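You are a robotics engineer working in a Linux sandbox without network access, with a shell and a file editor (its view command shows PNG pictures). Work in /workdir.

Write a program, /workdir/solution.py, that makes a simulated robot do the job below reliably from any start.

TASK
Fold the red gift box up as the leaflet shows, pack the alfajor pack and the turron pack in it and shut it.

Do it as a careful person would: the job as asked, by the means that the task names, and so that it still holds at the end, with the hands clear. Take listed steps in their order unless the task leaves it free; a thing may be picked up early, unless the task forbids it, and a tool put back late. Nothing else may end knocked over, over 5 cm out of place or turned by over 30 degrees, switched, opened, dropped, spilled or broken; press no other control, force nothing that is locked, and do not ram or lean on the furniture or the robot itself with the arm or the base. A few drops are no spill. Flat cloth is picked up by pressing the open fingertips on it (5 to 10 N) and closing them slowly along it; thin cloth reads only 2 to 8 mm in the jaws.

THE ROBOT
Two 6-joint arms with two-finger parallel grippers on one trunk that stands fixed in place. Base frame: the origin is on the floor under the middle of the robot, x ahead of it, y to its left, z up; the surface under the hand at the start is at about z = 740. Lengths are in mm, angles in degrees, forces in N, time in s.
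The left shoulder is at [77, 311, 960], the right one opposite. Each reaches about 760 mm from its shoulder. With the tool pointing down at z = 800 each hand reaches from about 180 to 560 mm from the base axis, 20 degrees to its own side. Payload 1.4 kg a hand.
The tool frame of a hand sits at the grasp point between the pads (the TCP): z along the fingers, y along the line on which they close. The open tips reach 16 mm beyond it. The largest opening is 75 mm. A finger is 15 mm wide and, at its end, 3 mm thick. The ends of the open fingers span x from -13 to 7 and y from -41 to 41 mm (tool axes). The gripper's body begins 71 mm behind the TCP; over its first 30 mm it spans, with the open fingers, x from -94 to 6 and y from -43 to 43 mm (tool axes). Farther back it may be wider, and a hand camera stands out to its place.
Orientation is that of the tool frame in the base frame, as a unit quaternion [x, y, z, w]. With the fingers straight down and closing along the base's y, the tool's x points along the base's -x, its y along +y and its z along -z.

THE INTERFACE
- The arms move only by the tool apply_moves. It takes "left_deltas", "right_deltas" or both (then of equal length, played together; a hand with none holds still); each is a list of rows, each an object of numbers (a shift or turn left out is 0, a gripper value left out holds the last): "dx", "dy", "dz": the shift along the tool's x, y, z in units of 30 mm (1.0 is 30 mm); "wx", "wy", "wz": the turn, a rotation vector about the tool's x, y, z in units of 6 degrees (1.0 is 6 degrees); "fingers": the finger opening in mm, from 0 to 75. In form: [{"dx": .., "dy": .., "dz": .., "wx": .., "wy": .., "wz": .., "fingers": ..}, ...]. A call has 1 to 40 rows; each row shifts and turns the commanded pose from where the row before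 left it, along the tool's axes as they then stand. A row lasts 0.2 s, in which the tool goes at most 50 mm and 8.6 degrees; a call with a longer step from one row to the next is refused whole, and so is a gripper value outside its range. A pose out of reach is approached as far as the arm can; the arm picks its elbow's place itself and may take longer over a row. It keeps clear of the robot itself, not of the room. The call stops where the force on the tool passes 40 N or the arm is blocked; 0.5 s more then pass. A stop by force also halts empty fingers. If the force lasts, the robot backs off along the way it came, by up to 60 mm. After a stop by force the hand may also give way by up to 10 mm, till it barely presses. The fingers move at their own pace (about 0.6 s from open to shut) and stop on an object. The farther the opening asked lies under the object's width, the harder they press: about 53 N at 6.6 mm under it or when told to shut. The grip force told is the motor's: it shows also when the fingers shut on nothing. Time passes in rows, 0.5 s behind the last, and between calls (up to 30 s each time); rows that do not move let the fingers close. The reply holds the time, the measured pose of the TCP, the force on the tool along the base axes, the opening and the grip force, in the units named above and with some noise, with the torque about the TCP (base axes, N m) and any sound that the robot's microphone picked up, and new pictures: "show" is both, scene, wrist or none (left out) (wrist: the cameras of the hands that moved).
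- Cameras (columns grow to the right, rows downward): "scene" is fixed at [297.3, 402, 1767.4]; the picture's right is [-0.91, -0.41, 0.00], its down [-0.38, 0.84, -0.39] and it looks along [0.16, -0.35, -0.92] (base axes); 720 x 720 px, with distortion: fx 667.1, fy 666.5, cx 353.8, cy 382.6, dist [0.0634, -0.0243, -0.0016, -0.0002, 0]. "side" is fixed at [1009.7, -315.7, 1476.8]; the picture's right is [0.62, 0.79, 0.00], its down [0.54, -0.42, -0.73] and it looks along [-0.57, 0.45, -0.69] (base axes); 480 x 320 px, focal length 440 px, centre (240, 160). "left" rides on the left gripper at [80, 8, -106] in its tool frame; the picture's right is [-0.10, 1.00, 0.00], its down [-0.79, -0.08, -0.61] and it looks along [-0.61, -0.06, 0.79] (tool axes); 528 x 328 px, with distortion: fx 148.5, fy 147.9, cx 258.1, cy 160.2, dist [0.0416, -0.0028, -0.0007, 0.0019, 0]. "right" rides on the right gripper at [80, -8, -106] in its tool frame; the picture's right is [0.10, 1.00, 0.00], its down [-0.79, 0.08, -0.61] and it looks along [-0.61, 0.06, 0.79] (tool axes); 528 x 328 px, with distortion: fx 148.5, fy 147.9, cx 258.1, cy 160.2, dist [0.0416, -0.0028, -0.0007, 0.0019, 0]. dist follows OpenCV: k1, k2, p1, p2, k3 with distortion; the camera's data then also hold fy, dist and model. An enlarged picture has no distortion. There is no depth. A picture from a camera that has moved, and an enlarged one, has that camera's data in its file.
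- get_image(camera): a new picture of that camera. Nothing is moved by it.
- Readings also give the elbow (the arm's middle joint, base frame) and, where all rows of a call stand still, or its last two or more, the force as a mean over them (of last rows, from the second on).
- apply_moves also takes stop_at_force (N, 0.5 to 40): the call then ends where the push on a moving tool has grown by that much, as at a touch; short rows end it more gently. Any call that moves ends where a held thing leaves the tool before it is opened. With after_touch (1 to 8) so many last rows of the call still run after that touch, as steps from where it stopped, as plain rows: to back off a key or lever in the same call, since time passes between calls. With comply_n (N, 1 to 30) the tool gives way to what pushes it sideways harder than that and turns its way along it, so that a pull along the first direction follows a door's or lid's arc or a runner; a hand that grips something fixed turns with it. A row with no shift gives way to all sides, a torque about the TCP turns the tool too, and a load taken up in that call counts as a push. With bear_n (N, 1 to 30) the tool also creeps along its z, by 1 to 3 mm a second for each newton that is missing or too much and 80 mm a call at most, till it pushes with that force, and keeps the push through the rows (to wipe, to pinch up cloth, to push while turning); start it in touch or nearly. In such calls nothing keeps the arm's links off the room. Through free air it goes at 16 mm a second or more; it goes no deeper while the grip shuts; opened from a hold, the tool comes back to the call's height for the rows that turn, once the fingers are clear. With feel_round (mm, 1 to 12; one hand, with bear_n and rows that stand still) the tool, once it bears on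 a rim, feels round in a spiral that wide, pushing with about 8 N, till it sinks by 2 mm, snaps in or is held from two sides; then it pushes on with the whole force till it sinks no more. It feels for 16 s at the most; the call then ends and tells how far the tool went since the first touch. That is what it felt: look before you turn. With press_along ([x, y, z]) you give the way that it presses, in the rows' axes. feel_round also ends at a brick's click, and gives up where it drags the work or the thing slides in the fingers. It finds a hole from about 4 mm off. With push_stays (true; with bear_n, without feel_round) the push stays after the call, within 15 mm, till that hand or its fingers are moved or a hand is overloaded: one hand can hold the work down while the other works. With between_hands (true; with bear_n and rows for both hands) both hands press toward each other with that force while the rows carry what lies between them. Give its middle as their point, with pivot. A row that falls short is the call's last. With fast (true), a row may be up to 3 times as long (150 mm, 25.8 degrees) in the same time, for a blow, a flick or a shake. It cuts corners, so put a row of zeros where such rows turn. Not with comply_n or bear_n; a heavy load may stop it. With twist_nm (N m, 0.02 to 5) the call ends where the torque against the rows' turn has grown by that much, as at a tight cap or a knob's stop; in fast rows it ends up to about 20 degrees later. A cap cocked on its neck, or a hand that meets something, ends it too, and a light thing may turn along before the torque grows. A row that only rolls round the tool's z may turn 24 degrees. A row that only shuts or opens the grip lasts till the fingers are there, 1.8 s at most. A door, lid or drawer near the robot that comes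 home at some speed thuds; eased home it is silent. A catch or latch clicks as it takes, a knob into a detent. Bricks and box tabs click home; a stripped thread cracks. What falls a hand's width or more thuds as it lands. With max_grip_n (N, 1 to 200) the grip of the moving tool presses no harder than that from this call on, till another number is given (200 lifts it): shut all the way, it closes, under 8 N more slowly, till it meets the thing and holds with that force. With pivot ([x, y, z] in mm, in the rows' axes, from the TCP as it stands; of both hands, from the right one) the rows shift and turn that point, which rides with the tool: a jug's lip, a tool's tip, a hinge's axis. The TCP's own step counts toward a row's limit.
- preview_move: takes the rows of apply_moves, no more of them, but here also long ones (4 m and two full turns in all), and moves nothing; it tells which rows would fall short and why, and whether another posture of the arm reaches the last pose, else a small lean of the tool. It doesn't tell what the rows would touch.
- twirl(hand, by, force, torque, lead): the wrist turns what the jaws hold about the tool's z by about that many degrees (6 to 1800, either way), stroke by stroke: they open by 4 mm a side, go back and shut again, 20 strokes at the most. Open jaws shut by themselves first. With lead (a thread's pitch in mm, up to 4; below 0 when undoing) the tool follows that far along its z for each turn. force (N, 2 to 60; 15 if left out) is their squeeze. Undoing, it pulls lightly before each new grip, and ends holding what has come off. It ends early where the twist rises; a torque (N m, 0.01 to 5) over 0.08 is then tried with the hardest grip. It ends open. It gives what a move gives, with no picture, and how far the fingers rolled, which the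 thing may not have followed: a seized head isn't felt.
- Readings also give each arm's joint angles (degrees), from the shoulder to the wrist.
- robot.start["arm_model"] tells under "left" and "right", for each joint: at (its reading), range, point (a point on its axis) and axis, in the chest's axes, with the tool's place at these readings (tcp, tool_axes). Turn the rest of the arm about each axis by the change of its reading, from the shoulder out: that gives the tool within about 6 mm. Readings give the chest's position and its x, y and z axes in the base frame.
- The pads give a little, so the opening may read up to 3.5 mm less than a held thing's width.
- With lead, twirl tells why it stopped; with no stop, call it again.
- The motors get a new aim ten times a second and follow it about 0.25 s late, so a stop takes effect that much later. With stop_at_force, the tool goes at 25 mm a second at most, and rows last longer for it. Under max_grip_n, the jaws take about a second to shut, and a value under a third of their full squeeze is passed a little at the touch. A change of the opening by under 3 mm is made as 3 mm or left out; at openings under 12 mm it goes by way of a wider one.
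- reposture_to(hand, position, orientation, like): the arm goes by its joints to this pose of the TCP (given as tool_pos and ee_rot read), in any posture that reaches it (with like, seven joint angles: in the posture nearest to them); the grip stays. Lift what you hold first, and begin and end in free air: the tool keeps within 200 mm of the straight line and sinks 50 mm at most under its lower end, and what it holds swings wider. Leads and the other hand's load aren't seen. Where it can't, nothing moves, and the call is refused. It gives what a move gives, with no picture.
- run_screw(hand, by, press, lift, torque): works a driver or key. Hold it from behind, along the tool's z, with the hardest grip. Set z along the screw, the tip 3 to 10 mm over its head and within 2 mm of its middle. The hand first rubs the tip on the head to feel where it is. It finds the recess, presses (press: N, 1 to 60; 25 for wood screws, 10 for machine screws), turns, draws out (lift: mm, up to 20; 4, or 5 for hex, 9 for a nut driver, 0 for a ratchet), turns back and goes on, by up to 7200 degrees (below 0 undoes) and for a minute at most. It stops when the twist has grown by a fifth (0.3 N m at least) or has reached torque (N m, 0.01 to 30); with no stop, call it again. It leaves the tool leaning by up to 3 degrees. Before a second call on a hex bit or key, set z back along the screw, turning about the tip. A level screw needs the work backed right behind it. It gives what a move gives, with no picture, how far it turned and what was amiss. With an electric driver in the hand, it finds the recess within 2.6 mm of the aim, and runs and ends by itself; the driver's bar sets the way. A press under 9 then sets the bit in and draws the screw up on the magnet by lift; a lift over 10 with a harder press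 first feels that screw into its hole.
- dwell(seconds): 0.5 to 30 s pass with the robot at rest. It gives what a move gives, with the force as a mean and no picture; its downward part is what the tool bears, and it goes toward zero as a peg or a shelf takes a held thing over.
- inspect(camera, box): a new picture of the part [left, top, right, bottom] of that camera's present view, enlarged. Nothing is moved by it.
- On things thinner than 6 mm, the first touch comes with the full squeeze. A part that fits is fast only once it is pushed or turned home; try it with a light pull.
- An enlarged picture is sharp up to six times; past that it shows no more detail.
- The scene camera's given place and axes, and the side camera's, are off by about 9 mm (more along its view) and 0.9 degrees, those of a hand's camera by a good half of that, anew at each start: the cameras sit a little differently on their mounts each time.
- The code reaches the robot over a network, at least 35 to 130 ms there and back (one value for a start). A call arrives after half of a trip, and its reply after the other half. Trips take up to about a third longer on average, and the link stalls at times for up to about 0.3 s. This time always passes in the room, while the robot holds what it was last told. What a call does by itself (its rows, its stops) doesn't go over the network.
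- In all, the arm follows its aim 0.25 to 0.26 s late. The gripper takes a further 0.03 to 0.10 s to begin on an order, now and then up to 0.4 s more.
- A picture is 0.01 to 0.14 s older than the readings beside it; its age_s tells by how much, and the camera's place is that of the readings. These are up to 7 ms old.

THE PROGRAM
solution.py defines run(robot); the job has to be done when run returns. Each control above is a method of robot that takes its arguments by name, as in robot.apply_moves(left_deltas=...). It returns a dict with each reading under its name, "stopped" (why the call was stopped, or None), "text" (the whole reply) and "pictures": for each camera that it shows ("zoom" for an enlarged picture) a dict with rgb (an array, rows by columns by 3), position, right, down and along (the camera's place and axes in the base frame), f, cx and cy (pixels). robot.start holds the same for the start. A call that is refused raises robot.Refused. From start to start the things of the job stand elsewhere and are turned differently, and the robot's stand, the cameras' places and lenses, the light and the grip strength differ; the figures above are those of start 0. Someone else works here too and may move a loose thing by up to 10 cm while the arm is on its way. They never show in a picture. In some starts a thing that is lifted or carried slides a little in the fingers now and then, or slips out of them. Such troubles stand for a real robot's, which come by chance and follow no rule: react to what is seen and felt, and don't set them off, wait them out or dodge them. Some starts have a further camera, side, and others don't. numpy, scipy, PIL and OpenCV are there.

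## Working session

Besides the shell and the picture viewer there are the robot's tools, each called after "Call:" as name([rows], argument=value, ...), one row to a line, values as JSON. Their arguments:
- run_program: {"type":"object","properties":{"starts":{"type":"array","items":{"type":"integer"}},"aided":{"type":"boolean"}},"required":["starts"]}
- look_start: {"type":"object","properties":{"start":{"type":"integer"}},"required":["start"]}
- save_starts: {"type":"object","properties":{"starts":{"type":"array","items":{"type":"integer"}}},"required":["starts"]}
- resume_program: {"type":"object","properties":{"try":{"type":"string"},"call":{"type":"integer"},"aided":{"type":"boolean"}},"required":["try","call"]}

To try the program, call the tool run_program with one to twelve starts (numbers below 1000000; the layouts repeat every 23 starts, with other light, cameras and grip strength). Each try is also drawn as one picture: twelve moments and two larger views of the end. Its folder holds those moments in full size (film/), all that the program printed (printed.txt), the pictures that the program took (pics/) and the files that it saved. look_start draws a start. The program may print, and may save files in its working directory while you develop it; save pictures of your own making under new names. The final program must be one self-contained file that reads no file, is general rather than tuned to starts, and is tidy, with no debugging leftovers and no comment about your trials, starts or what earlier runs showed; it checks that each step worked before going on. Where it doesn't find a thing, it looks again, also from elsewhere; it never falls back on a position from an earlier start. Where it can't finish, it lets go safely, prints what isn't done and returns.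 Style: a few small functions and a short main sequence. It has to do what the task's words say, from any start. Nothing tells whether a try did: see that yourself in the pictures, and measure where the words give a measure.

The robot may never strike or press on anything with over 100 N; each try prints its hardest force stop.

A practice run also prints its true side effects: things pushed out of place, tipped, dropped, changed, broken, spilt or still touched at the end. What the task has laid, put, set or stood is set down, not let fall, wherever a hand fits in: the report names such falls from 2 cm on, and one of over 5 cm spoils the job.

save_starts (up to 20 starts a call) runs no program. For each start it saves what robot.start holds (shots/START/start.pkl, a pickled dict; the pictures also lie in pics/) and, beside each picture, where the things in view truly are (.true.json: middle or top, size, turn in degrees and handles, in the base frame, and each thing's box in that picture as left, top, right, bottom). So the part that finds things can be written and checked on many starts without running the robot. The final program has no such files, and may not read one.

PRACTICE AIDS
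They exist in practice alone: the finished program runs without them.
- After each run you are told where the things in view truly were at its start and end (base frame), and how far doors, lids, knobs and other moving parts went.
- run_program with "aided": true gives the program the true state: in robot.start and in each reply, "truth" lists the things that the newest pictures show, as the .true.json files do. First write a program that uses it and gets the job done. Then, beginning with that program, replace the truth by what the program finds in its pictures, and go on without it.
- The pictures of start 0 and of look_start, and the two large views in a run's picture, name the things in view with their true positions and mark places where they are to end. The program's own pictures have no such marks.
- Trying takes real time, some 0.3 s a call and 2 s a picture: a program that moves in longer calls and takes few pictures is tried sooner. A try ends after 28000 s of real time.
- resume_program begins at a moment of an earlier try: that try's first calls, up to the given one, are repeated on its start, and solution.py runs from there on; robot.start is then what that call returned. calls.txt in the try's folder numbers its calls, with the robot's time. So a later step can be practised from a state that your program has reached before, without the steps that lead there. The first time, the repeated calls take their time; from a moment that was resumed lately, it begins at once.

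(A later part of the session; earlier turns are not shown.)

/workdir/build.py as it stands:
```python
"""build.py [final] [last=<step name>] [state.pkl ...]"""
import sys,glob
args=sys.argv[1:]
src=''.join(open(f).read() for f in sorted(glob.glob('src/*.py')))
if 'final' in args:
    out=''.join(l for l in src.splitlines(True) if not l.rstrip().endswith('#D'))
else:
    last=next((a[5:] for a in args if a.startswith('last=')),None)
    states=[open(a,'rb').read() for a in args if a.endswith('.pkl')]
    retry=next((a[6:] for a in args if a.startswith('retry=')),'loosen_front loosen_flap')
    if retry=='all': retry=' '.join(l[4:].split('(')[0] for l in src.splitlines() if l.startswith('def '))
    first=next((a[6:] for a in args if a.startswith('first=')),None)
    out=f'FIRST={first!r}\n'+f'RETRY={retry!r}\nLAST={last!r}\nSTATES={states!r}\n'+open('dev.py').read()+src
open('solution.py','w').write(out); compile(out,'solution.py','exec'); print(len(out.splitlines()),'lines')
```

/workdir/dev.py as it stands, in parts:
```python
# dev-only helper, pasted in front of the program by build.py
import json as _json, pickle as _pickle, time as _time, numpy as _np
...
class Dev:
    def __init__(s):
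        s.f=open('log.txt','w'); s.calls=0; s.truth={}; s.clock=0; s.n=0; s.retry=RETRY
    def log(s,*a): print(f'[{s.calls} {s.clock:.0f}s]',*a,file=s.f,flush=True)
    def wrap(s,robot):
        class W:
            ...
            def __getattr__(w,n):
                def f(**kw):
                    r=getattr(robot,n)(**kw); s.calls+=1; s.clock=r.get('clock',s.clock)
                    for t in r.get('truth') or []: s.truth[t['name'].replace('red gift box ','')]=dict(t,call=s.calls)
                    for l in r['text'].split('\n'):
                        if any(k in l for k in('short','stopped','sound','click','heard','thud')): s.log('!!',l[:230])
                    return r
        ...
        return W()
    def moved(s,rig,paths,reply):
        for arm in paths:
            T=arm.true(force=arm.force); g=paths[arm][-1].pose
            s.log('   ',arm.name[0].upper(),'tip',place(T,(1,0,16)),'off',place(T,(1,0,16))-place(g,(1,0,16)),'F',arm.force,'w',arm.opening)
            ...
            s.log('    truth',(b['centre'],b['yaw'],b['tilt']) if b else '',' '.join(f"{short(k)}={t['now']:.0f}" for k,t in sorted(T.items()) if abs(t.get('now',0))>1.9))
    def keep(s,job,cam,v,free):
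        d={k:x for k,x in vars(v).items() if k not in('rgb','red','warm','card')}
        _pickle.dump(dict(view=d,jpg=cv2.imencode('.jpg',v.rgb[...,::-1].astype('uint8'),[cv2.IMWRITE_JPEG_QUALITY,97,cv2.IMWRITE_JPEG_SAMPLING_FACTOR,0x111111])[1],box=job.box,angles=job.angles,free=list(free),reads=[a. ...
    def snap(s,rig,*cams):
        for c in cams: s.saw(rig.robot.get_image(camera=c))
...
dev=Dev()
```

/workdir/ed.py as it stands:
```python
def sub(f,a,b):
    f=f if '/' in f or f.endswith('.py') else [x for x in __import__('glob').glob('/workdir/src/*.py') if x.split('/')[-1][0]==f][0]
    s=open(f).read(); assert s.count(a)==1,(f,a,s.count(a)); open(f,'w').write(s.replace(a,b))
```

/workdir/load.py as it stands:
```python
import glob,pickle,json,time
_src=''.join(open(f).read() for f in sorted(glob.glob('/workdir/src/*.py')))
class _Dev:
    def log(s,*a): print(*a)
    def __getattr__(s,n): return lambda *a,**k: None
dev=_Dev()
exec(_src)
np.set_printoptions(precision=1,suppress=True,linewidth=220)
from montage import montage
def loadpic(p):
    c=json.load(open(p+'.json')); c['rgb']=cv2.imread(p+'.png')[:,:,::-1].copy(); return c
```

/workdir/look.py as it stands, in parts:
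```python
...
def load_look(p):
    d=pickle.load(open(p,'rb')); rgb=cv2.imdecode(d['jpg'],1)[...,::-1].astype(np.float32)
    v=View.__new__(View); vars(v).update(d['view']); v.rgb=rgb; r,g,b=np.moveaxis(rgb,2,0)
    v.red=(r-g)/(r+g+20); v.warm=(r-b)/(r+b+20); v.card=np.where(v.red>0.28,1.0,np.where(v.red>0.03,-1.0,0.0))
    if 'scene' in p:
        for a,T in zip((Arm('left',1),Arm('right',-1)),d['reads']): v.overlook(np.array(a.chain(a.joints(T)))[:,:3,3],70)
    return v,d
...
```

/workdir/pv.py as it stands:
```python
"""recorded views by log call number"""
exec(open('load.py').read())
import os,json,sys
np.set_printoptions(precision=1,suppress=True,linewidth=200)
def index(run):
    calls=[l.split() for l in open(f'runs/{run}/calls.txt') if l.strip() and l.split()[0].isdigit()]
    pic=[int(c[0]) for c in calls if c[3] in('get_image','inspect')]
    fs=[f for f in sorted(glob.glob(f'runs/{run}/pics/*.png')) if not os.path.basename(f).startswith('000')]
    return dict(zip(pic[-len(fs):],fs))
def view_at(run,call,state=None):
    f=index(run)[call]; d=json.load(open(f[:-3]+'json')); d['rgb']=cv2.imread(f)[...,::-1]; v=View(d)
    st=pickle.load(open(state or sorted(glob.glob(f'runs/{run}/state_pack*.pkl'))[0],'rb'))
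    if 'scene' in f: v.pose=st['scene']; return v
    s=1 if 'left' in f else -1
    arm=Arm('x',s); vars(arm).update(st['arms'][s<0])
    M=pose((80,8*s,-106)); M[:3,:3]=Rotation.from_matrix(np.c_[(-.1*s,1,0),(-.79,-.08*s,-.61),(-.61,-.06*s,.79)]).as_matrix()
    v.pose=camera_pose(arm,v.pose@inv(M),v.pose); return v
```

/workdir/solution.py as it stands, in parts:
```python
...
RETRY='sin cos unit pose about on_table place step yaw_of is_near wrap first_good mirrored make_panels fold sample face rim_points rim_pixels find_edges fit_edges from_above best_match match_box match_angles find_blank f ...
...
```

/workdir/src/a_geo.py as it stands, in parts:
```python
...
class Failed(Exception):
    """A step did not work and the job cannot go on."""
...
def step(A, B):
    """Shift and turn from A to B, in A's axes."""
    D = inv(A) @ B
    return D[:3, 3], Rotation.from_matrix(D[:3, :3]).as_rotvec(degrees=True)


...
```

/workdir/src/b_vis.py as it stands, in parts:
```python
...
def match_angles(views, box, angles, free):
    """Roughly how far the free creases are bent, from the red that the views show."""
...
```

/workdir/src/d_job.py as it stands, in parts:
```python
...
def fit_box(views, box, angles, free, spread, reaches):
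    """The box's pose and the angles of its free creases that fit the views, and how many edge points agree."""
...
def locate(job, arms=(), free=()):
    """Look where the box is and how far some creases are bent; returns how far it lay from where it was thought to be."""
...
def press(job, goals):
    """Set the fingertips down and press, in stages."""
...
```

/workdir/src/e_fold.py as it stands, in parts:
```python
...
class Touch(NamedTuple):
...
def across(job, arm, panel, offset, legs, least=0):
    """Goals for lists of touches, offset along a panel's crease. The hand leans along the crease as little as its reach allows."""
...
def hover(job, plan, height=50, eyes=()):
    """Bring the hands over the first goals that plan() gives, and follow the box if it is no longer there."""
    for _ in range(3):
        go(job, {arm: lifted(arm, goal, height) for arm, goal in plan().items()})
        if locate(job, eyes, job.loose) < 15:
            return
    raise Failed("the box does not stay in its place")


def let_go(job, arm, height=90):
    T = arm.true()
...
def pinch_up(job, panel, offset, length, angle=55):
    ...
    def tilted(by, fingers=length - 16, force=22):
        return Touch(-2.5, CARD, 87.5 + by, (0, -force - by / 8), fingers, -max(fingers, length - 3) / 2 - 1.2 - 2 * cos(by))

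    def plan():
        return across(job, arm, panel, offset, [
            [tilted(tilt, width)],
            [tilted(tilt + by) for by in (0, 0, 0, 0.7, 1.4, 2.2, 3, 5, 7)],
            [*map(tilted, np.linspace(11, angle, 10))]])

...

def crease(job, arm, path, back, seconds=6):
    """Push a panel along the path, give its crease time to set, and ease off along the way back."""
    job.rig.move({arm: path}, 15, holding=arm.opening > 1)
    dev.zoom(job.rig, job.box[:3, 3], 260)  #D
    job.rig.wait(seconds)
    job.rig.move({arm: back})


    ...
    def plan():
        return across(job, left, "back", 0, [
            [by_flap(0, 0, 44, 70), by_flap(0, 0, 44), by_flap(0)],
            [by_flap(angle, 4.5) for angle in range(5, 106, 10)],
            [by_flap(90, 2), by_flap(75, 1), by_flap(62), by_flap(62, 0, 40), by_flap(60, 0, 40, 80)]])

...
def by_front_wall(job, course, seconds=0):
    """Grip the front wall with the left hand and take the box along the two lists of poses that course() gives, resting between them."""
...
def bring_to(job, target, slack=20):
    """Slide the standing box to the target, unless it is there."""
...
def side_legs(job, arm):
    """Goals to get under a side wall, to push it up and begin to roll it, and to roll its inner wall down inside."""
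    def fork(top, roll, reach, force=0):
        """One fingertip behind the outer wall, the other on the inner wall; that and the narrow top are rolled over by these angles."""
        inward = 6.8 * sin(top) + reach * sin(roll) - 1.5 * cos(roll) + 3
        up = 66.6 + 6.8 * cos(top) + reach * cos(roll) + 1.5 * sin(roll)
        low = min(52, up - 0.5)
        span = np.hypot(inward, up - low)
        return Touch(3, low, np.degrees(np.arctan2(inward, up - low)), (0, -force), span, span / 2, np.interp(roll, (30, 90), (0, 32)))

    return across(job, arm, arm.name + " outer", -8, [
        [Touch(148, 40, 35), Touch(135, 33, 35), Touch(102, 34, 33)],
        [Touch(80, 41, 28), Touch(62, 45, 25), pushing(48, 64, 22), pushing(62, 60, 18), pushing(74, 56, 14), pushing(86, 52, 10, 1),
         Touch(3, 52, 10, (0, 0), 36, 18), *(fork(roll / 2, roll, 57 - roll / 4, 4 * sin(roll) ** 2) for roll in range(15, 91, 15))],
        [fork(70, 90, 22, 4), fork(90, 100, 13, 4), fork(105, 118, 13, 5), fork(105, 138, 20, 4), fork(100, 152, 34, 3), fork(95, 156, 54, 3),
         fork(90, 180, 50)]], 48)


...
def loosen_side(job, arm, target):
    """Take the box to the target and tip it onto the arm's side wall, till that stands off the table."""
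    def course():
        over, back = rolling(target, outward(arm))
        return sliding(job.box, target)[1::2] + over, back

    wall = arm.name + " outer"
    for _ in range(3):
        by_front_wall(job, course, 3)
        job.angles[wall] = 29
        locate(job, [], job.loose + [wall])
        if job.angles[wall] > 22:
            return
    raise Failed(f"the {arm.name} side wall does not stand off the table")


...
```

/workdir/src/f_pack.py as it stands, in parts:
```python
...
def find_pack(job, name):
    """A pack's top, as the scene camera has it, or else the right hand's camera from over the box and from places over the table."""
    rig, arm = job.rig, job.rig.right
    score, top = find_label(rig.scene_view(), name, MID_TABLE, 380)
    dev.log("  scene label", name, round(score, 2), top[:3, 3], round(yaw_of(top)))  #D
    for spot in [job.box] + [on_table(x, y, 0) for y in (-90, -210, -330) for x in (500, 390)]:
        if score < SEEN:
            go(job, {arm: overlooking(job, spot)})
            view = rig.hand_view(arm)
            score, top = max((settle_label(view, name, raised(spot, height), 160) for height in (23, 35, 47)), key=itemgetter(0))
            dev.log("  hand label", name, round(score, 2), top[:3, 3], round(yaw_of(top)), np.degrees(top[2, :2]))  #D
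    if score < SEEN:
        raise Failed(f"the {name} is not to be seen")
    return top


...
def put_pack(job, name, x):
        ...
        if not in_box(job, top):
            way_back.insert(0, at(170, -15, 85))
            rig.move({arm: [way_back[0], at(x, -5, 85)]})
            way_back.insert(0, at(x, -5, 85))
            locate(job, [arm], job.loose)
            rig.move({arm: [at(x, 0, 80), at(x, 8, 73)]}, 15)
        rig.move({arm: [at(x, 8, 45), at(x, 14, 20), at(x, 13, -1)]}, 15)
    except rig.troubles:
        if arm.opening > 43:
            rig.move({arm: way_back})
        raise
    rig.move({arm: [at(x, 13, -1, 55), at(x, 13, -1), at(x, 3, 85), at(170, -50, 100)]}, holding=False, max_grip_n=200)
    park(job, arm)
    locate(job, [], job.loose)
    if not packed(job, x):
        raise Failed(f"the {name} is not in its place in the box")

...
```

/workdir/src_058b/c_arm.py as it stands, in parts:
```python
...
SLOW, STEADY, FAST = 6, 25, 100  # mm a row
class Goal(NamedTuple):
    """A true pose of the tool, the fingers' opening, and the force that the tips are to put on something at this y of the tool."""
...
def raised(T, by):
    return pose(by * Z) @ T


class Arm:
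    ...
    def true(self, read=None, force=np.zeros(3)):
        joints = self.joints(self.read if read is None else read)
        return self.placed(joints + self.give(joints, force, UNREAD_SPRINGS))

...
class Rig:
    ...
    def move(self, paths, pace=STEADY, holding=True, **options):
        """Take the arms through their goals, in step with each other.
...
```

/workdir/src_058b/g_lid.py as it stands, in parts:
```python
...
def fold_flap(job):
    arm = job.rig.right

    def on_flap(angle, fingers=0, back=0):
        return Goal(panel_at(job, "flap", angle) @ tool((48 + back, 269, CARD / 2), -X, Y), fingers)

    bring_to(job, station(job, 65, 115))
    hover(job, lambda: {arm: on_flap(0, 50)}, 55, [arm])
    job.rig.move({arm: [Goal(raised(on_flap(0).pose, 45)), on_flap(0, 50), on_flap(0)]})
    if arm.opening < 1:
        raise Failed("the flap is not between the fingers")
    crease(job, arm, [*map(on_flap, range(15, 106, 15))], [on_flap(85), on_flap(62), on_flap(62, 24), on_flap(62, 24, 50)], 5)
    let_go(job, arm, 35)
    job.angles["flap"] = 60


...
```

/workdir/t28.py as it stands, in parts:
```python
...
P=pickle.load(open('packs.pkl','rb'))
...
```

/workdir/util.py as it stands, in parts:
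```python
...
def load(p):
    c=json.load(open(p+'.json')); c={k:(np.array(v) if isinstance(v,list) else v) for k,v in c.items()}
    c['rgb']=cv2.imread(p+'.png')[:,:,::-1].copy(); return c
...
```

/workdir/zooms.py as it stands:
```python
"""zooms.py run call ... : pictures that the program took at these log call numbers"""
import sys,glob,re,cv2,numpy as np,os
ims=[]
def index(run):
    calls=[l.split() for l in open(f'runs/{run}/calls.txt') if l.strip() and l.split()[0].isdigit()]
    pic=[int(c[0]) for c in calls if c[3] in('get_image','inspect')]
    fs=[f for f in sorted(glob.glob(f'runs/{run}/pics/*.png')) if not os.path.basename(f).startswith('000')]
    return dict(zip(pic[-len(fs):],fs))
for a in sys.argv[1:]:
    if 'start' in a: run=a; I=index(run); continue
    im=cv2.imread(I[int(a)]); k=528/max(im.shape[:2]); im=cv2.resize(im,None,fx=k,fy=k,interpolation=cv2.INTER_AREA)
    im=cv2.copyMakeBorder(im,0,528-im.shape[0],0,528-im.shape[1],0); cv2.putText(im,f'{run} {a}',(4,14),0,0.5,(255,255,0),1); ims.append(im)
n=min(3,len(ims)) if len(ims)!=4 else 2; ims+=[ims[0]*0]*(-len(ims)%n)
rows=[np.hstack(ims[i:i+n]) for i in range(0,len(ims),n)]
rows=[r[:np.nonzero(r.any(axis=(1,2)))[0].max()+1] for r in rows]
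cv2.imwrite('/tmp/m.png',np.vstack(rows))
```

```bash
cd /workdir; python3 - <<'E'
exec(open('/workdir/ed.py').read())
s=open('src/e_fold.py').read()
a=s.index('    def plan():\n        return across(job, arm, panel, offset, [\n            [tilted(tilt, width)]'); b=s.index('def crease(')
s=s[:a]+'''    def plan(tilt):
        return across(job, arm, panel, offset, [
            [tilted(tilt, width)],
            [tilted(tilt + by) for by in (0, 0, 0, 0.7, 1.4, 2.2, 3, 5, 7)],
            [*map(tilted, np.linspace(11, angle, 10))]])

    def pinch(tilt):
        hover(job, lambda: {arm: plan(tilt)[0][0]}, 30, [arm])
        (down,), *bend = plan(tilt)
        held = False
        with suppress(Failed):
            press(job, {arm: down})
            for leg in bend:
                if arm.opening > length - 11:
                    rig.move({arm: leg}, SLOW, holding=False, max_grip_n=11)
            held = arm.opening > length - 11
        T = arm.true(force=arm.force)
        dev.snap(rig, "left")  #D
        dev.log("  pinch", tilt, held)  #D
        rig.move({arm: [Goal(T, width), Goal(raised(T, 20)), Goal(raised(T, 70))]}, max_grip_n=200)
        return held

    if not any(map(pinch, (1, 1.7, 0.3, 1, 1.7, 0.3))):
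        raise Failed(f"the {panel} slipped off the fingertip")
    job.angles[panel] = 26


'''+s[b:]
open('src/e_fold.py','w').write(s)
E
./lg.sh 058_start107 lead_wings_in; ./lg.sh 058_start99 shut_lid
```

```text
/workdir/runs/058_start107 04:23:14
[355 570s] === state before lead_wings_in call 355
[356 573s] L tip [464.4 271. 929.2] off [-1.2 -1.5 -2.5] F [-1.3 -0.3 0.2] w 47.2
[356 573s] R tip [514.3 23.9 933.1] off [0.3 -1.6 0.9] F [-1.4 -0.8 -0.4] w 47.2
[357 573s] truth ([457.0, 134.0, 741.0], -80.0, 0) Linner=93 Lwing=59 Ltop=86 Rinner=101 Rwing=60 Rtop=78 flap=55
[357 573s] scene fit [443.3 139.1] -78.3 [184, 186] {'lid': 2}
[358 573s] truth ([457.0, 134.0, 741.0], -80.0, 0) Linner=93 Lwing=59 Ltop=86 Rinner=101 Rwing=60 Rtop=78 flap=55
[359 573s] truth ([457.0, 134.0, 741.0], -80.0, 0) Linner=93 Lwing=59 Ltop=86 Rinner=101 Rwing=60 Rtop=78 flap=55
[359 573s] hand fit [441.3 138.2] -78.7 218 {'lid': 1}
[360 576s] L tip [474.4 218. 883.7] off [-0.5 2.7 -3. ] F [1.2 3. 0.7] w 38.2
[360 576s] R tip [501.1 74.5 884.8] off [-0.9 -5.5 -1.9] F [-2.4 -2.9 -0.3] w 38.2
[361 576s] truth ([457.0, 134.0, 741.0], -80.0, 0) Linner=93 Lwing=111 Ltop=86 lid=-2 Rinner=101 Rwing=106 Rtop=78 flap=55
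[362 580s] L tip [413.7 205.7 839.3] off [8.1 -0.8 9.6] F [-1.6 1.7 5.1] w 27.4
[362 580s] R tip [441.6 58.6 835.5] off [6.9 -2.8 5.7] F [1.3 -2. 0.9] w 27.4
[363 580s] truth ([449.0, 132.0, 741.0], -80.0, 0) Linner=93 Lwing=120 Ltop=86 Rinner=101 Rwing=104 Rtop=78
[365 591s] L tip [407.3 248.9 935.8] off [-0.4 0.1 -3.1] F [-0.7 -0.5 -0.7] w 42.3
[365 591s] R tip [451.9 22.9 936. ] off [-0.9 -0.3 -2.9] F [-1.6 0. -0.1] w 42.5
[366 591s] truth ([448.0, 133.0, 741.0], -80.0, 0) Linner=93 Lwing=87 Ltop=86 lid=32 Rinner=101 Rwing=87 Rtop=78 flap=54
[366 591s] === state before shut_lid call 366
[367 591s] truth ([448.0, 133.0, 741.0], -80.0, 0) Linner=93 Lwing=87 Ltop=86 lid=32 Rinner=101 Rwing=87 Rtop=78 flap=54
[367 591s] scene fit [433. 136.5] -78.7 [164, 162] {}
[368 593s] R tip [471.5 -51.1 849.8] off [1.2 -1.2 -0.2] F [-1.4 0.5 0.7] w 75.1
[369 593s] truth ([448.0, 133.0, 741.0], -80.0, 0) Lwing=87 Ltop=86 lid=32 Rinner=101 Rwing=87 Rtop=78 flap=54
[370 593s] truth ([448.0, 133.0, 741.0], -80.0, 0) Lwing=87 Ltop=86 lid=32 Rinner=101 Rwing=87 Rtop=78 flap=54
[370 593s] side look 301 {'lid': 37, 'flap': 54}
[371 596s] L tip [530.1 150.9 829.3] off [2.4 -4.6 3.3] F [0. 0. 0.3] w 0.0
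[372 598s] L tip [494.7 148.2 773.5] off [2.4 -0.3 -2.5] F [2.5 -0.4 -0.5] w 0.0
[373 600s] R tip [413.6 143.3 941.4] off [-1.1 0. -0.2] F [2.1 1.5 1. ] w 75.1
[374 600s] truth ([442.0, 131.0, 741.0], -79.0, 0) Linner=93 Lwing=87 Ltop=86 lid=32 Rinner=101 flap=54
[374 600s] scene fit [428.1 135.4] -77.5 [137, 136] {}
[375 600s] truth ([442.0, 131.0, 741.0], -79.0, 0) Linner=93 Lwing=87 Ltop=86 lid=32 Rinner=101 flap=54
[375 600s] hand fit [429. 135.6] -77.5 30 {}
[376 604s] R tip [435.3 147.6 872.2] off [9.8 2.6 5.4] F [1.3 1.2 0.7] w 42.8
[377 604s] truth ([442.0, 131.0, 741.0], -79.0, 0) Linner=93 Lwing=88 Ltop=86 lid=53 Rinner=101 Rwing=88 Rtop=78 flap=55
[378 607s] R tip [416.6 143.6 850.6] off [13.6 3.6 13.3] F [2.4 0.6 1.1] w 39.4
[379 607s] truth ([442.0, 131.0, 741.0], -79.0, 0) Linner=93 Lwing=89 Ltop=86 lid=71 Rwing=89 Rtop=78 flap=55
[380 608s] R tip [411.5 142.4 839.1] off [13.8 3.5 15.9] F [1.9 -0.3 2.6] w 39.4
[381 608s] truth ([442.0, 131.0, 741.0], -79.0, 0) Linner=93 Lwing=89 Ltop=86 lid=79 Rwing=89 Rtop=78 flap=55
[382 614s] R tip [375.6 136.8 808.5] off [3.1 3.5 2.6] F [0.3 -0.7 9.7] w 75.1
[383 615s] L tip [531.9 157.6 841.5] off [-1.1 -0.9 -4.5] F [-0.2 -0.6 -0.9] w 0.0
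[385 621s] R tip [373.8 135.1 864. ] off [-0.5 0.1 -0.6] F [1.3 1.1 -0.8] w 75.1
[386 623s] L tip [233.8 484.7 957.8] off [3.3 1.8 -2.2] F [0.8 0.8 0.3] w 0.0
[387 623s] truth ([436.0, 131.0, 741.0], -77.0, 0) Linner=93 Lwing=88 Ltop=86 lid=61 Rinner=101 Rwing=88 Rtop=78 flap=47
[387 623s] scene fit [422.7 135.4] -76.3 [174, 174] {}
[388 625s] R tip [468. -49.1 855.3] off [0.3 0.1 5.3] F [-0.2 -0.2 0.9] w 75.1
[389 625s] truth ([436.0, 131.0, 741.0], -77.0, 0) Lwing=88 lid=61 Rinner=101 Rwing=88 Rtop=78 flap=47
[390 625s] truth ([436.0, 131.0, 741.0], -77.0, 0) Lwing=88 lid=61 Rinner=101 Rwing=88 Rtop=78 flap=47
[390 625s] side look 346 {'lid': 64, 'flap': 44}
[391 629s] R tip [232.9 -483.4 959.7] off [2.4 -0.5 -0.3] F [-0.2 -0.5 -0.1] w 75.1
[392 629s] truth ([436.0, 131.0, 741.0], -77.0, 0) Linner=93 Lwing=88 Ltop=86 lid=61 flap=47
[392 629s] FAILED shut_lid the lid is not shut
[393 630s] L tip [234.7 484.9 954.9] off [1.1 0.6 -1.9] F [-0.8 -0.9 -0.6] w 14.9
[393 630s] R tip [234.7 -482.8 959.1] off [1.7 0.4 -0.6] F [-0.7 0.2 -0.1] w 75.1
[394 631s] L tip [236.5 484.9 1013.4] off [1.4 -0.4 -1.6] F [-0.8 -0.6 -0.8] w 14.9
[395 632s] L tip [229. 483.2 959.5] off [-1.5 0.4 -0.5] F [0. -0.6 0. ] w 14.9
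[396 634s] R tip [237.2 -482.4 988.1] off [2.2 0.5 -1.1] F [-0.8 0.8 -0.9] w 75.1
[397 635s] R tip [232.8 -482.4 961.3] off [2.3 0.4 1.3] F [-1. 0. 1.5] w 75.1
[398 635s] truth ([436.0, 131.0, 741.0], -77.0, 0) Linner=93 Lwing=88 Ltop=86 lid=61 flap=47
[398 635s] scene fit [422.1 135.2] -76.1 [207, 209] {}
[399 635s] truth ([436.0, 131.0, 741.0], -77.0, 0) Linner=93 Lwing=88 Ltop=86 lid=61 flap=47
[399 635s] scene fit [422. 135.2] -76.1 [203, 203] {}
[400 638s] R tip [466.5 -48.8 853.5] off [-1.1 0.5 3.5] F [-0.3 0. 0.1] w 75.1
[401 638s] truth ([436.0, 131.0, 741.0], -77.0, 0) Lwing=88 lid=61 Rinner=101 Rwing=88 Rtop=78 flap=47
[402 638s] truth ([436.0, 131.0, 741.0], -77.0, 0) Lwing=88 lid=61 Rinner=101 Rwing=88 Rtop=78 flap=47
[402 638s] side look 371 {'lid': 64, 'flap': 44}
[403 641s] L tip [516.3 156.2 826.9] off [0.6 -2.4 0.9] F [-1.6 0.3 0.3] w 0.0
[404 643s] L tip [482.1 150.2 774.7] off [1.3 0.3 -1.3] F [2.1 0. 0.2] w 0.0
[405 645s] R tip [369. 132.4 880.5] off [0.6 0.3 -0.1] F [-2.2 -1.5 -0.6] w 75.1
[406 645s] truth ([431.0, 130.0, 741.0], -77.0, 0) Linner=93 Lwing=88 Ltop=86 lid=61 Rinner=101 flap=47
[406 645s] scene fit [417.4 134. ] -75.5 [161, 160] {}
[407 645s] truth ([431.0, 130.0, 741.0], -77.0, 0) Linner=93 Lwing=88 Ltop=86 lid=61 Rinner=101 flap=47
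[407 645s] hand fit [415.3 134.4] -76.2 68 {}
[408 649s] R tip [395.4 135.5 851.6] off [-7.3 -6.1 -4.4] F [-3.2 1. 0.2] w 43.9
[409 649s] truth ([433.0, 130.0, 742.0], -76.0, 0) Linner=93 Lwing=88 Ltop=86 lid=56 Rwing=88 Rtop=78 flap=104
[410 651s] R tip [385.8 134. 830.1] off [-2.1 -4. -2.7] F [-1.6 0.1 0.6] w 41.0
[411 651s] truth ([434.0, 130.0, 741.0], -76.0, 0) Linner=93 Lwing=89 Ltop=86 lid=68 Rwing=89 Rtop=78 flap=103
[412 652s] R tip [383.3 133.5 820.7] off [-1. -3.6 -2.5] F [-3.6 -1.4 1.8] w 41.0
[413 652s] truth ([434.0, 130.0, 741.0], -76.0, 0) Linner=93 Lwing=89 Ltop=86 lid=73 Rwing=89 Rtop=78 flap=102
[414 657s] R tip [356.9 126.2 801.7] off [-2.1 -4.7 -4.2] F [-1.9 -1.5 7.7] w 75.1
[415 658s] L tip [517.5 158.7 842.5] off [-1.2 -1.1 -3.5] F [1.4 -0.4 -1.6] w 0.0
[417 664s] R tip [355.8 124.1 859.6] off [-0.8 -1.1 -0.1] F [0.3 2. -0.5] w 75.1
[418 666s] L tip [228.2 481.8 960.5] off [-2.3 -1. 0.5] F [0. -0.8 0.3] w 0.0
[419 666s] truth ([432.0, 129.0, 741.0], -76.0, 0) Linner=93 Lwing=89 Ltop=86 lid=92 Rinner=101 Rwing=89 Rtop=78 flap=88
[419 666s] scene fit [418. 133.2] -75.2 [151, 150] {}
[420 668s] R tip [469.4 -53.4 852.3] off [2.8 -2.9 2.3] F [0.1 -0.4 -0.7] w 75.1
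[421 668s] truth ([432.0, 129.0, 741.0], -76.0, 0) Lwing=89 lid=92 Rinner=101 Rwing=89 Rtop=78 flap=88
[422 668s] truth ([432.0, 129.0, 741.0], -76.0, 0) Lwing=89 lid=92 Rinner=101 Rwing=89 Rtop=78 flap=88
[422 668s] side look 324 {'lid': 90, 'flap': 88}
[423 672s] R tip [229.2 -482. 960.3] off [-1.3 0.9 0.3] F [0. 0.6 -0.3] w 75.1
[424 672s] truth ([432.0, 129.0, 741.0], -76.0, 0) Linner=93 Lwing=89 Ltop=86 lid=92 flap=88
[424 672s] === state before end call 424
/workdir/runs/058_start99 04:23:14
[298 528s] === state before shut_lid call 298
[299 528s] truth ([446.0, 40.0, 741.0], -84.0, 0) Linner=98 Lwing=86 Ltop=82 lid=31 Rinner=100 Rwing=86 Rtop=80 flap=54
[299 528s] scene fit [434.7 57.3] -85.4 [181, 184] {}
[300 530s] R tip [454. -130.8 849.9] off [3.9 1.3 -0.1] F [0.2 0.4 0.9] w 74.7
[301 530s] truth ([446.0, 40.0, 741.0], -84.0, 0) Lwing=86 Ltop=82 lid=31 Rinner=100 Rwing=86 Rtop=80 flap=54
[302 530s] truth ([446.0, 40.0, 741.0], -84.0, 0) Lwing=86 Ltop=82 lid=31 Rinner=100 Rwing=86 Rtop=80 flap=54
[302 530s] side look 314 {'lid': 34, 'flap': 48}
[303 534s] L tip [532.6 66.1 827.6] off [1.2 0.3 1.6] F [0.3 0.9 1.2] w 0.0
[304 536s] L tip [497.7 64.6 774.3] off [2.2 2. -1.7] F [2.5 -0.2 -0.5] w 0.0
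[305 538s] R tip [427.4 66. 944.4] off [4.9 -0.2 -2.1] F [-1.3 -0.8 -0.4] w 74.7
[306 538s] truth ([442.0, 40.0, 741.0], -84.0, 0) Linner=98 Lwing=86 Ltop=82 lid=31 Rinner=100 flap=54
[306 538s] scene fit [429.6 55.9] -82.9 [99, 85] {}
[307 538s] truth ([442.0, 40.0, 741.0], -84.0, 0) Linner=98 Lwing=86 Ltop=82 lid=31 Rinner=100 flap=54
[307 538s] hand fit [426.7 59.6] -84.2 41 {}
[308 543s] R tip [424.1 67.7 869.3] off [-3.2 -2.1 -0.1] F [-1.7 0.4 2.4] w 43.2
[309 543s] truth ([442.0, 40.0, 741.0], -84.0, 0) Linner=98 Lwing=88 Ltop=82 lid=39 Rwing=88 Rtop=80 flap=115
[310 546s] R tip [404.8 68.3 841.3] off [2.7 1.1 2.8] F [-0.6 0.5 1.8] w 40.3
[311 546s] truth ([442.0, 40.0, 741.0], -84.0, 0) Linner=98 Lwing=88 Ltop=82 lid=58 Rwing=88 Rtop=80 flap=112
[312 547s] R tip [401.3 68. 829.1] off [5.1 1.4 5.8] F [-0.4 0.2 1.3] w 39.6
[313 547s] truth ([442.0, 40.0, 741.0], -84.0, 0) Linner=98 Lwing=88 Ltop=82 lid=65 Rwing=88 Rtop=80 flap=112
[314 552s] R tip [371.4 61.8 801.9] off [1. -2.1 -4.1] F [0.1 0.1 5.4] w 74.5
[315 554s] L tip [532.8 71.4 842.8] off [0.1 1. -3.2] F [-1.5 0.3 -0.5] w 0.0
[317 560s] R tip [369.7 59.3 857.9] off [-0.7 -1.5 -2.1] F [0.3 -0.6 -0.6] w 74.5
[318 562s] L tip [231.8 482.8 958.9] off [1.3 -0.1 -1.1] F [0.5 -0.6 0.1] w 0.0
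[319 562s] truth ([437.0, 38.0, 741.0], -83.0, 0) Linner=98 Lwing=89 Ltop=82 lid=91 Rinner=100 Rwing=89 Rtop=80 flap=88
[319 562s] scene fit [426.8 55.3] -84.0 [181, 181] {}
[320 564s] R tip [449.5 -137.7 849.6] off [2.8 -4. -0.4] F [0. -0.3 0.3] w 74.5
[321 564s] truth ([437.0, 38.0, 741.0], -83.0, 0) Lwing=89 lid=91 Rinner=100 Rwing=89 Rtop=80 flap=88
[322 564s] truth ([437.0, 38.0, 741.0], -83.0, 0) Lwing=89 lid=91 Rinner=100 Rwing=89 Rtop=80 flap=88
[322 564s] side look 405 {'lid': 88, 'flap': 93}
[323 568s] R tip [232.9 -481.7 957.8] off [2.4 1.2 -2.2] F [-1.2 1.5 -0.8] w 74.5
[324 568s] truth ([437.0, 38.0, 741.0], -83.0, 0) Linner=98 Lwing=89 Ltop=82
[324 568s] === state before end call 324
```

```bash
cd /workdir; python3 zooms.py 058_start107 375 377 379 058_start99 307 309 311
```

```text
(no output)
```

View /tmp/m.png

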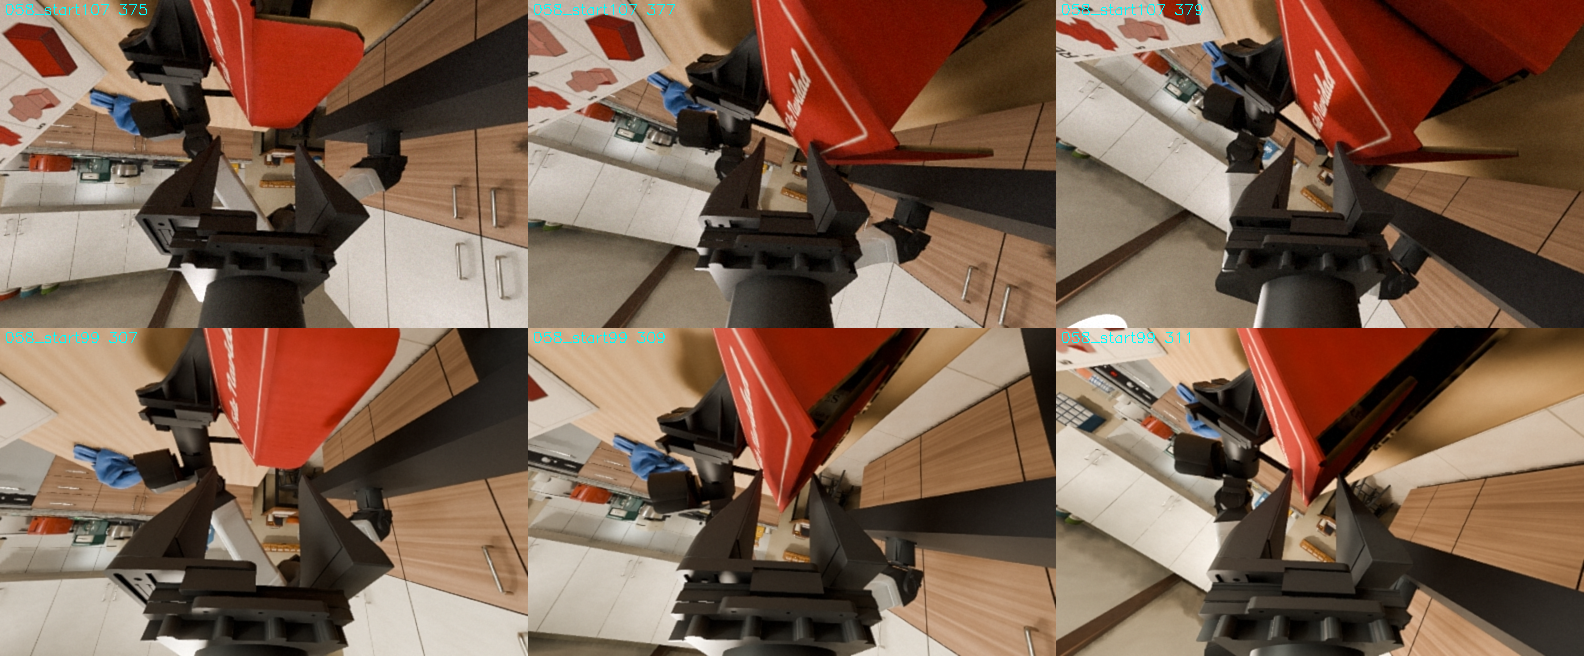

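```bash
cd /workdir; cat > t62.py <<'E'
exec(open('look.py').read().split("if __name__")[0])
import os
from multiprocessing import Pool
def f(run):
    out=[]
    fs=sorted(glob.glob(f'runs/{run}/look_*.pkl')); 
    for i,p in enumerate(fs):
        if not p.endswith('scene.pkl') or i+1>=len(fs) or fs[i+1].endswith('scene.pkl'): continue
        d=pickle.load(open(p,'rb'))
        if not d['step'].startswith('close_'): continue
        side=d['step'].split('_')[1]; wall=side+' outer'
        hands=[q for q in fs[i+1:i+3] if not q.endswith('scene.pkl')]
        if not any(q.endswith(side+'.pkl') for q in hands) or (side=='left' and len(hands)<2): continue
        sv,d=load_look(p); hv=[load_look(q)[0] for q in hands]; box=load_look(hands[0])[1]['box']
        T={k:t.get('now',0) for k,t in d['truth'].items() if side in k and 'now' in t and 'wing' not in k and 'ear' not in k}
        ang={**d['angles'],wall:29}
        res=[]
        for views in ([sv],hv,[sv]+hv):
            a=match_angles(views,box,ang,[wall]); b,a2,n=fit_box(views,box,a,[wall],2,(5,3,2)); res+=[a[wall],round(a2[wall])]
        b,a2,n=fit_box(hv,box,ang,[wall],2,(5,3,2))
        out.append(f'{run} {p[-13:-10]} {side} true {[round(v) for k,v in sorted(T.items())]} {res} nomatch {round(a2[wall])}')
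    return '\n'.join(out)
with Pool(2) as P: print('\n'.join(P.map(f,[r for r in sorted(os.listdir('runs')) if r[:3] in('056','058')])))
E
export OMP_NUM_THREADS=1; python3 t62.py; grep -h -E "scene fit.*outer" runs/058*/log.txt | sed -E "s/.*outer': //; s/\}//" | tr '\n' ' '
```

```text
056_start1 199 right true [1, 28, 1] [28, 29, 32, 30, 28, 30] nomatch 30
056_start1 239 left true [0, 30, 0] [20, 24, 32, 31, 32, 31] nomatch 31
056_start11 187 right true [1, 29, 1] [28, 30, 28, 30, 28, 29] nomatch 30
056_start11 231 left true [0, 29, 0] [28, 27, 32, 31, 32, 31] nomatch 31
056_start13 186 right true [1, 28, 1] [24, 27, 32, 31, 32, 31] nomatch 31
056_start13 239 left true [0, 30, 0] [28, 29, 32, 31, 32, 31] nomatch 31
056_start13 292 left true [101, 90, 78] [80, 80, 120, 120, 120, 120] nomatch 34

056_start2 192 right true [0, 29, 0] [24, 29, 32, 32, 32, 32] nomatch 32
056_start2 230 left true [0, 27, 1] [24, 23, 28, 28, 28, 28] nomatch 28
056_start22 195 right true [1, 27, 1] [28, 27, 28, 28, 28, 28] nomatch 28
056_start22 238 left true [0, 27, 1] [28, 26, 28, 29, 28, 29] nomatch 29
056_start3 186 right true [0, 30, 0] [28, 28, 32, 30, 32, 30] nomatch 30
056_start3 227 left true [0, 29, 0] [28, 27, 32, 31, 28, 30] nomatch 30
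056_start4 181 right true [0, 29, 1] [28, 29, 32, 32, 32, 32] nomatch 32
056_start4 220 left true [0, 26, 0] [24, 27, 28, 27, 28, 27] nomatch 27
058_start100 181 right true [0, 29, 1] [28, 28, 32, 31, 32, 31] nomatch 31
058_start100 226 left true [0, 29, 0] [24, 28, 28, 29, 28, 29] nomatch 28
058_start101 216 right true [1, 29, 1] [28, 30, 32, 31, 32, 31] nomatch 31
058_start101 262 left true [0, 28, 0] [28, 28, 28, 29, 28, 29] nomatch 29
058_start102 208 right true [1, 29, 1] [28, 28, 32, 30, 28, 30] nomatch 30
058_start102 247 left true [0, 28, 1] [20, 23, 28, 29, 28, 29] nomatch 29
058_start104 219 right true [1, 29, 1] [28, 29, 32, 31, 32, 31] nomatch 31
058_start104 266 left true [0, 29, 0] [24, 25, 28, 30, 28, 30] nomatch 30
058_start106 243 right true [1, 29, 1] [28, 29, 32, 30, 28, 30] nomatch 30
058_start106 283 left true [0, 28, 0] [28, 28, 28, 29, 28, 29] nomatch 29
058_start107 220 right true [0, 29, 1] [28, 30, 32, 30, 32, 30] nomatch 30
058_start107 274 left true [0, 28, 0] [24, 25, 28, 30, 28, 30] nomatch 30
058_start108 205 right true [1, 29, 1] [24, 29, 32, 31, 32, 31] nomatch 31
058_start108 249 left true [0, 28, 0] [24, 26, 28, 30, 28, 30] nomatch 30
058_start110 225 right true [0, 29, 1] [28, 28, 32, 30, 32, 30] nomatch 30
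058_start110 298 left true [0, 31, 0] [24, 29, 32, 32, 32, 32] nomatch 32
058_start92 207 right true [0, 29, 1] [28, 29, 32, 31, 28, 30] nomatch 31
058_start92 247 left true [0, 29, 0] [20, 29, 32, 30, 28, 30] nomatch 30
058_start97 223 right true [0, 31, 1] [28, 30, 32, 32, 32, 32] nomatch 32
058_start97 289 right true [66, 50, 39] [76, 77, 56, 55, 76, 77] nomatch 31
058_start97 344 left true [0, 29, 0] [28, 26, 28, 30, 28, 30] nomatch 30
058_start98 243 right true [1, 28, 1] [28, 29, 32, 30, 28, 30] nomatch 30
058_start98 288 left true [0, 29, 0] [24, 26, 28, 30, 28, 30] nomatch 30
058_start98 342 left true [102, 90, 77] [92, 91, 120, 122, 120, 122] nomatch 36
058_start99 173 right true [0, 29, 1] [28, 29, 32, 30, 28, 30] nomatch 30
058_start99 215 left true [0, 29, 0] [28, 27, 32, 30, 32, 31] nomatch 30
28 27 30 28 29 24 29 24 29 29 30 26 28 24 29 17 9 20 24 29 25 3 30 77 27 29 26 92 29 27 
```

```bash
cd /workdir; python3 - <<'E'
exec(open('/workdir/ed.py').read())
sub('e','''    """Take the box to the target and tip it onto the arm's side wall, till that stands off the table."""''','''    """Take the box to the target and tip it onto the arm's side wall, so that this stands off the table."""''')
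sub('e','''    for _ in range(3):
        by_front_wall(job, course, 3)
        job.angles[wall] = 29
        locate(job, [], job.loose + [wall])
        if job.angles[wall] > 22:
            return
    raise Failed(f"the {arm.name} side wall does not stand off the table")
''','''    if job.angles.get(wall, 0) > 22:
        bring_to(job, target)
    else:
        by_front_wall(job, course, 3)
        job.angles[wall] = 29
    job.loose = sorted({*job.loose, wall})
''')
sub('e','''    return across(job, arm, arm.name + " outer", -8, [''','''    if job.angles[arm.name + " outer"] < 22:
        raise Failed(f"the {arm.name} side wall does not stand off the table")
    return across(job, arm, arm.name + " outer", -8, [''')
sub('g','''[*map(on_flap, range(15, 106, 15))], [on_flap(85), on_flap(62), on_flap(62, 24), on_flap(62, 24, 50)], 5)''','''[*map(on_flap, range(18, 124, 15))], [on_flap(95), on_flap(70), on_flap(70, 24), on_flap(70, 24, 50)])''')
sub('g','job.angles["flap"] = 60','job.angles["flap"] = 68')
sub('dev.py','''                def f(**kw):
                    r=getattr(robot,n)(**kw);''','''                def f(**kw):
                    cut=s.cut(kw) if DROP and n=='apply_moves' else None
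                    r=getattr(robot,n)(**kw)
                    if cut: r=dict(r,stopped=f'stopped in row {cut}: the held thing left the tool (FORCED)'); s.log('!! forced drop',s.step,cut)
                    pass;''')
sub('dev.py','''    def moved(s''','''    def cut(s,kw):
        if not s.step.startswith('pack') or 'right_deltas' not in kw: return
        rows=kw['right_deltas']
        if s.step not in s.left: s.left[s.step]=int(_np.random.default_rng(int(s.clock*1000)).integers(*DROP))
        import inspect
        if s.left[s.step]<0 or inspect.stack()[3].function!='put_pack' or 'max_grip_n' in kw: return
        k=s.left[s.step]; s.left[s.step]-=len(rows)
        if k<len(rows):
            kw['right_deltas']=rows[:k+1]+[dict(rows[min(k+1,len(rows)-1)],fingers=56.),dict(dx=0,fingers=56.)]; return k+1
    def moved(s''')
sub('dev.py',"s.retry=RETRY","s.retry=RETRY; s.left={}; s.step=''")
sub('build.py',"    out=f'FIRST","    drop=next((eval(a[5:]) for a in args if a.startswith('drop=')),None)\n    out=f'DROP={drop!r}\\nFIRST")
sub('f','''        if arm.opening > 43:''','''        if 43 < arm.opening < 52:''')
sub('dev.py',"    def keep(s,","""    def packs(s):
        for k,t in s.truth.items():
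            if ('alfajor' in k or 'turron' in k) and t['call']==s.calls: s.log('    truth',k,t.get('centre') or t.get('top'),t.get('yaw'),t.get('tilt'))
    def keep(s,""")
sub('f','''    dev.log("  scene label",''','''    dev.packs()  #D
    dev.log("  scene label",''')
E
cat > t63.py <<'E'
exec(open('look.py').read().split("if __name__")[0])
exec(open('pv.py').read())
from multiprocessing import Pool
def f(run):
    fs=[p for p in sorted(glob.glob(f'runs/{run}/look_*scene.pkl')) if pickle.load(open(p,'rb'))['step']=='shut_lid']
    if not fs: return ''
    sv,d=load_look(fs[0]); c=int(fs[0][-13:-10]); hv=view_at(run,c+2); sv=view_at(run,c+3); views=[hv,sv]
    box,ang=d['box'],d['angles']; free=['lid','flap','left wing','right wing']
    for _ in range(2): ang=match_angles(views,box,ang,free)
    b,a,n=fit_box(views,box,ang,free,4,(7,4,2))
    return f"{run} {[ang[k] for k in free]} {[round(a[k]) for k in free]} true {[round(t['now']) for k,t in sorted(d['truth'].items()) if 'now' in t and ('lid' in k or 'flap' in k)]}"
with Pool(2) as P: print('\n'.join(P.map(f,[r for r in sorted(os.listdir('runs')) if r[:3] in('056','058')])))
E
export OMP_NUM_THREADS=1; python3 t63.py; python3 t28.py "[0,4,15,22,7,21]"
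```

```text
056_start1 [36, 60, 88, 88] [36, 57, 102, 92] true [87, 33, 87, 57]
056_start11 [48, 52, 84, 52] [38, 47, 72, 58] true [87, 33, 87, 55]
056_start13 [40, 52, 88, 88] [37, 55, 117, 71] true [87, 34, 87, 56]

056_start2 [40, 104, 88, 80] [37, 109, 88, 80] true [87, 36, 87, 59]
056_start22 [44, 24, 60, 88] [38, 40, 65, 89] true [87, 34, 87, 55]
056_start3 [48, 60, 88, 68] [36, 51, 88, 71] true [87, 35, 87, 54]
056_start4 [108, 60, 80, 104] [106, 72, 84, 104] true [87, 32, 87, 58]
058_start100 [48, 60, 88, 88] [38, 56, 74, 89] true [87, 34, 87, 56]

058_start102 [44, 44, 72, 88] [39, 41, 76, 92] true [87, 35, 87, 50]
058_start104 [40, 40, 88, 88] [37, 46, 88, 81] true [87, 33, 87, 58]
058_start106 [40, 48, 84, 88] [36, 55, 84, 95] true [87, 33, 87, 55]
058_start107 [44, 44, 88, 92] [37, 54, 88, 96] true [87, 32, 87, 54]
058_start108 [40, 56, 88, 88] [38, 54, 113, 92] true [87, 34, 87, 57]
058_start110 [40, 116, 88, 88] [35, 114, 81, 94] true [87, 35, 87, 56]
058_start92 [44, 112, 88, 88] [37, 116, 83, 96] true [87, 35, 87, 57]
058_start97 [40, 36, 88, 92] [36, 51, 81, 100] true [87, 33, 87, 55]
058_start98 [36, 60, 88, 88] [36, 54, 96, 95] true [87, 33, 87, 57]
058_start99 [44, 52, 88, 68] [34, 48, 78, 71] true [86, 31, 86, 54]
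0 t=393 raise_front_wall [  6 246 228 174  11  30]; fold_left_ears [  6 168 221 350  99  27]; fold_flap [  0 261 300 721  99  73]
4 t=397 raise_front_wall [  6 246 238 174  11  30]; fold_left_ears [  5 168 166 374  99  27]; fold_flap [  0 261 300 667  99  73]; fold_wings [  0 261 278 150  58  71]
15 t=322 raise_front_wall [  6 246 229 174  11  30]; fold_left_ears [  5 168 166 374  99  27]; FAILED fold_flap the right hand cannot reach [482.  88. 905.]
22 t=401 raise_front_wall [  6 246 204 174  11  30]; fold_left_ears [  6 168 184 345  99  27]; close_right_side [  8 168 200 251  39  20]; fold_flap [  0 261 300 713  99  75]
7 t=394 raise_front_wall [  6 246 300 172  10  30]; fold_left_ears [  6 168 246 350  99  27]; pack_alfajor [  4 205 226 457  99  40]; fold_flap [  0 261 300 721  99  73]
21 t=407 raise_front_wall [  6 246 290 173  10  30]; fold_left_ears [  6 168 163 358  99  27]; fold_flap [  0 261 300 721  99  73]
```

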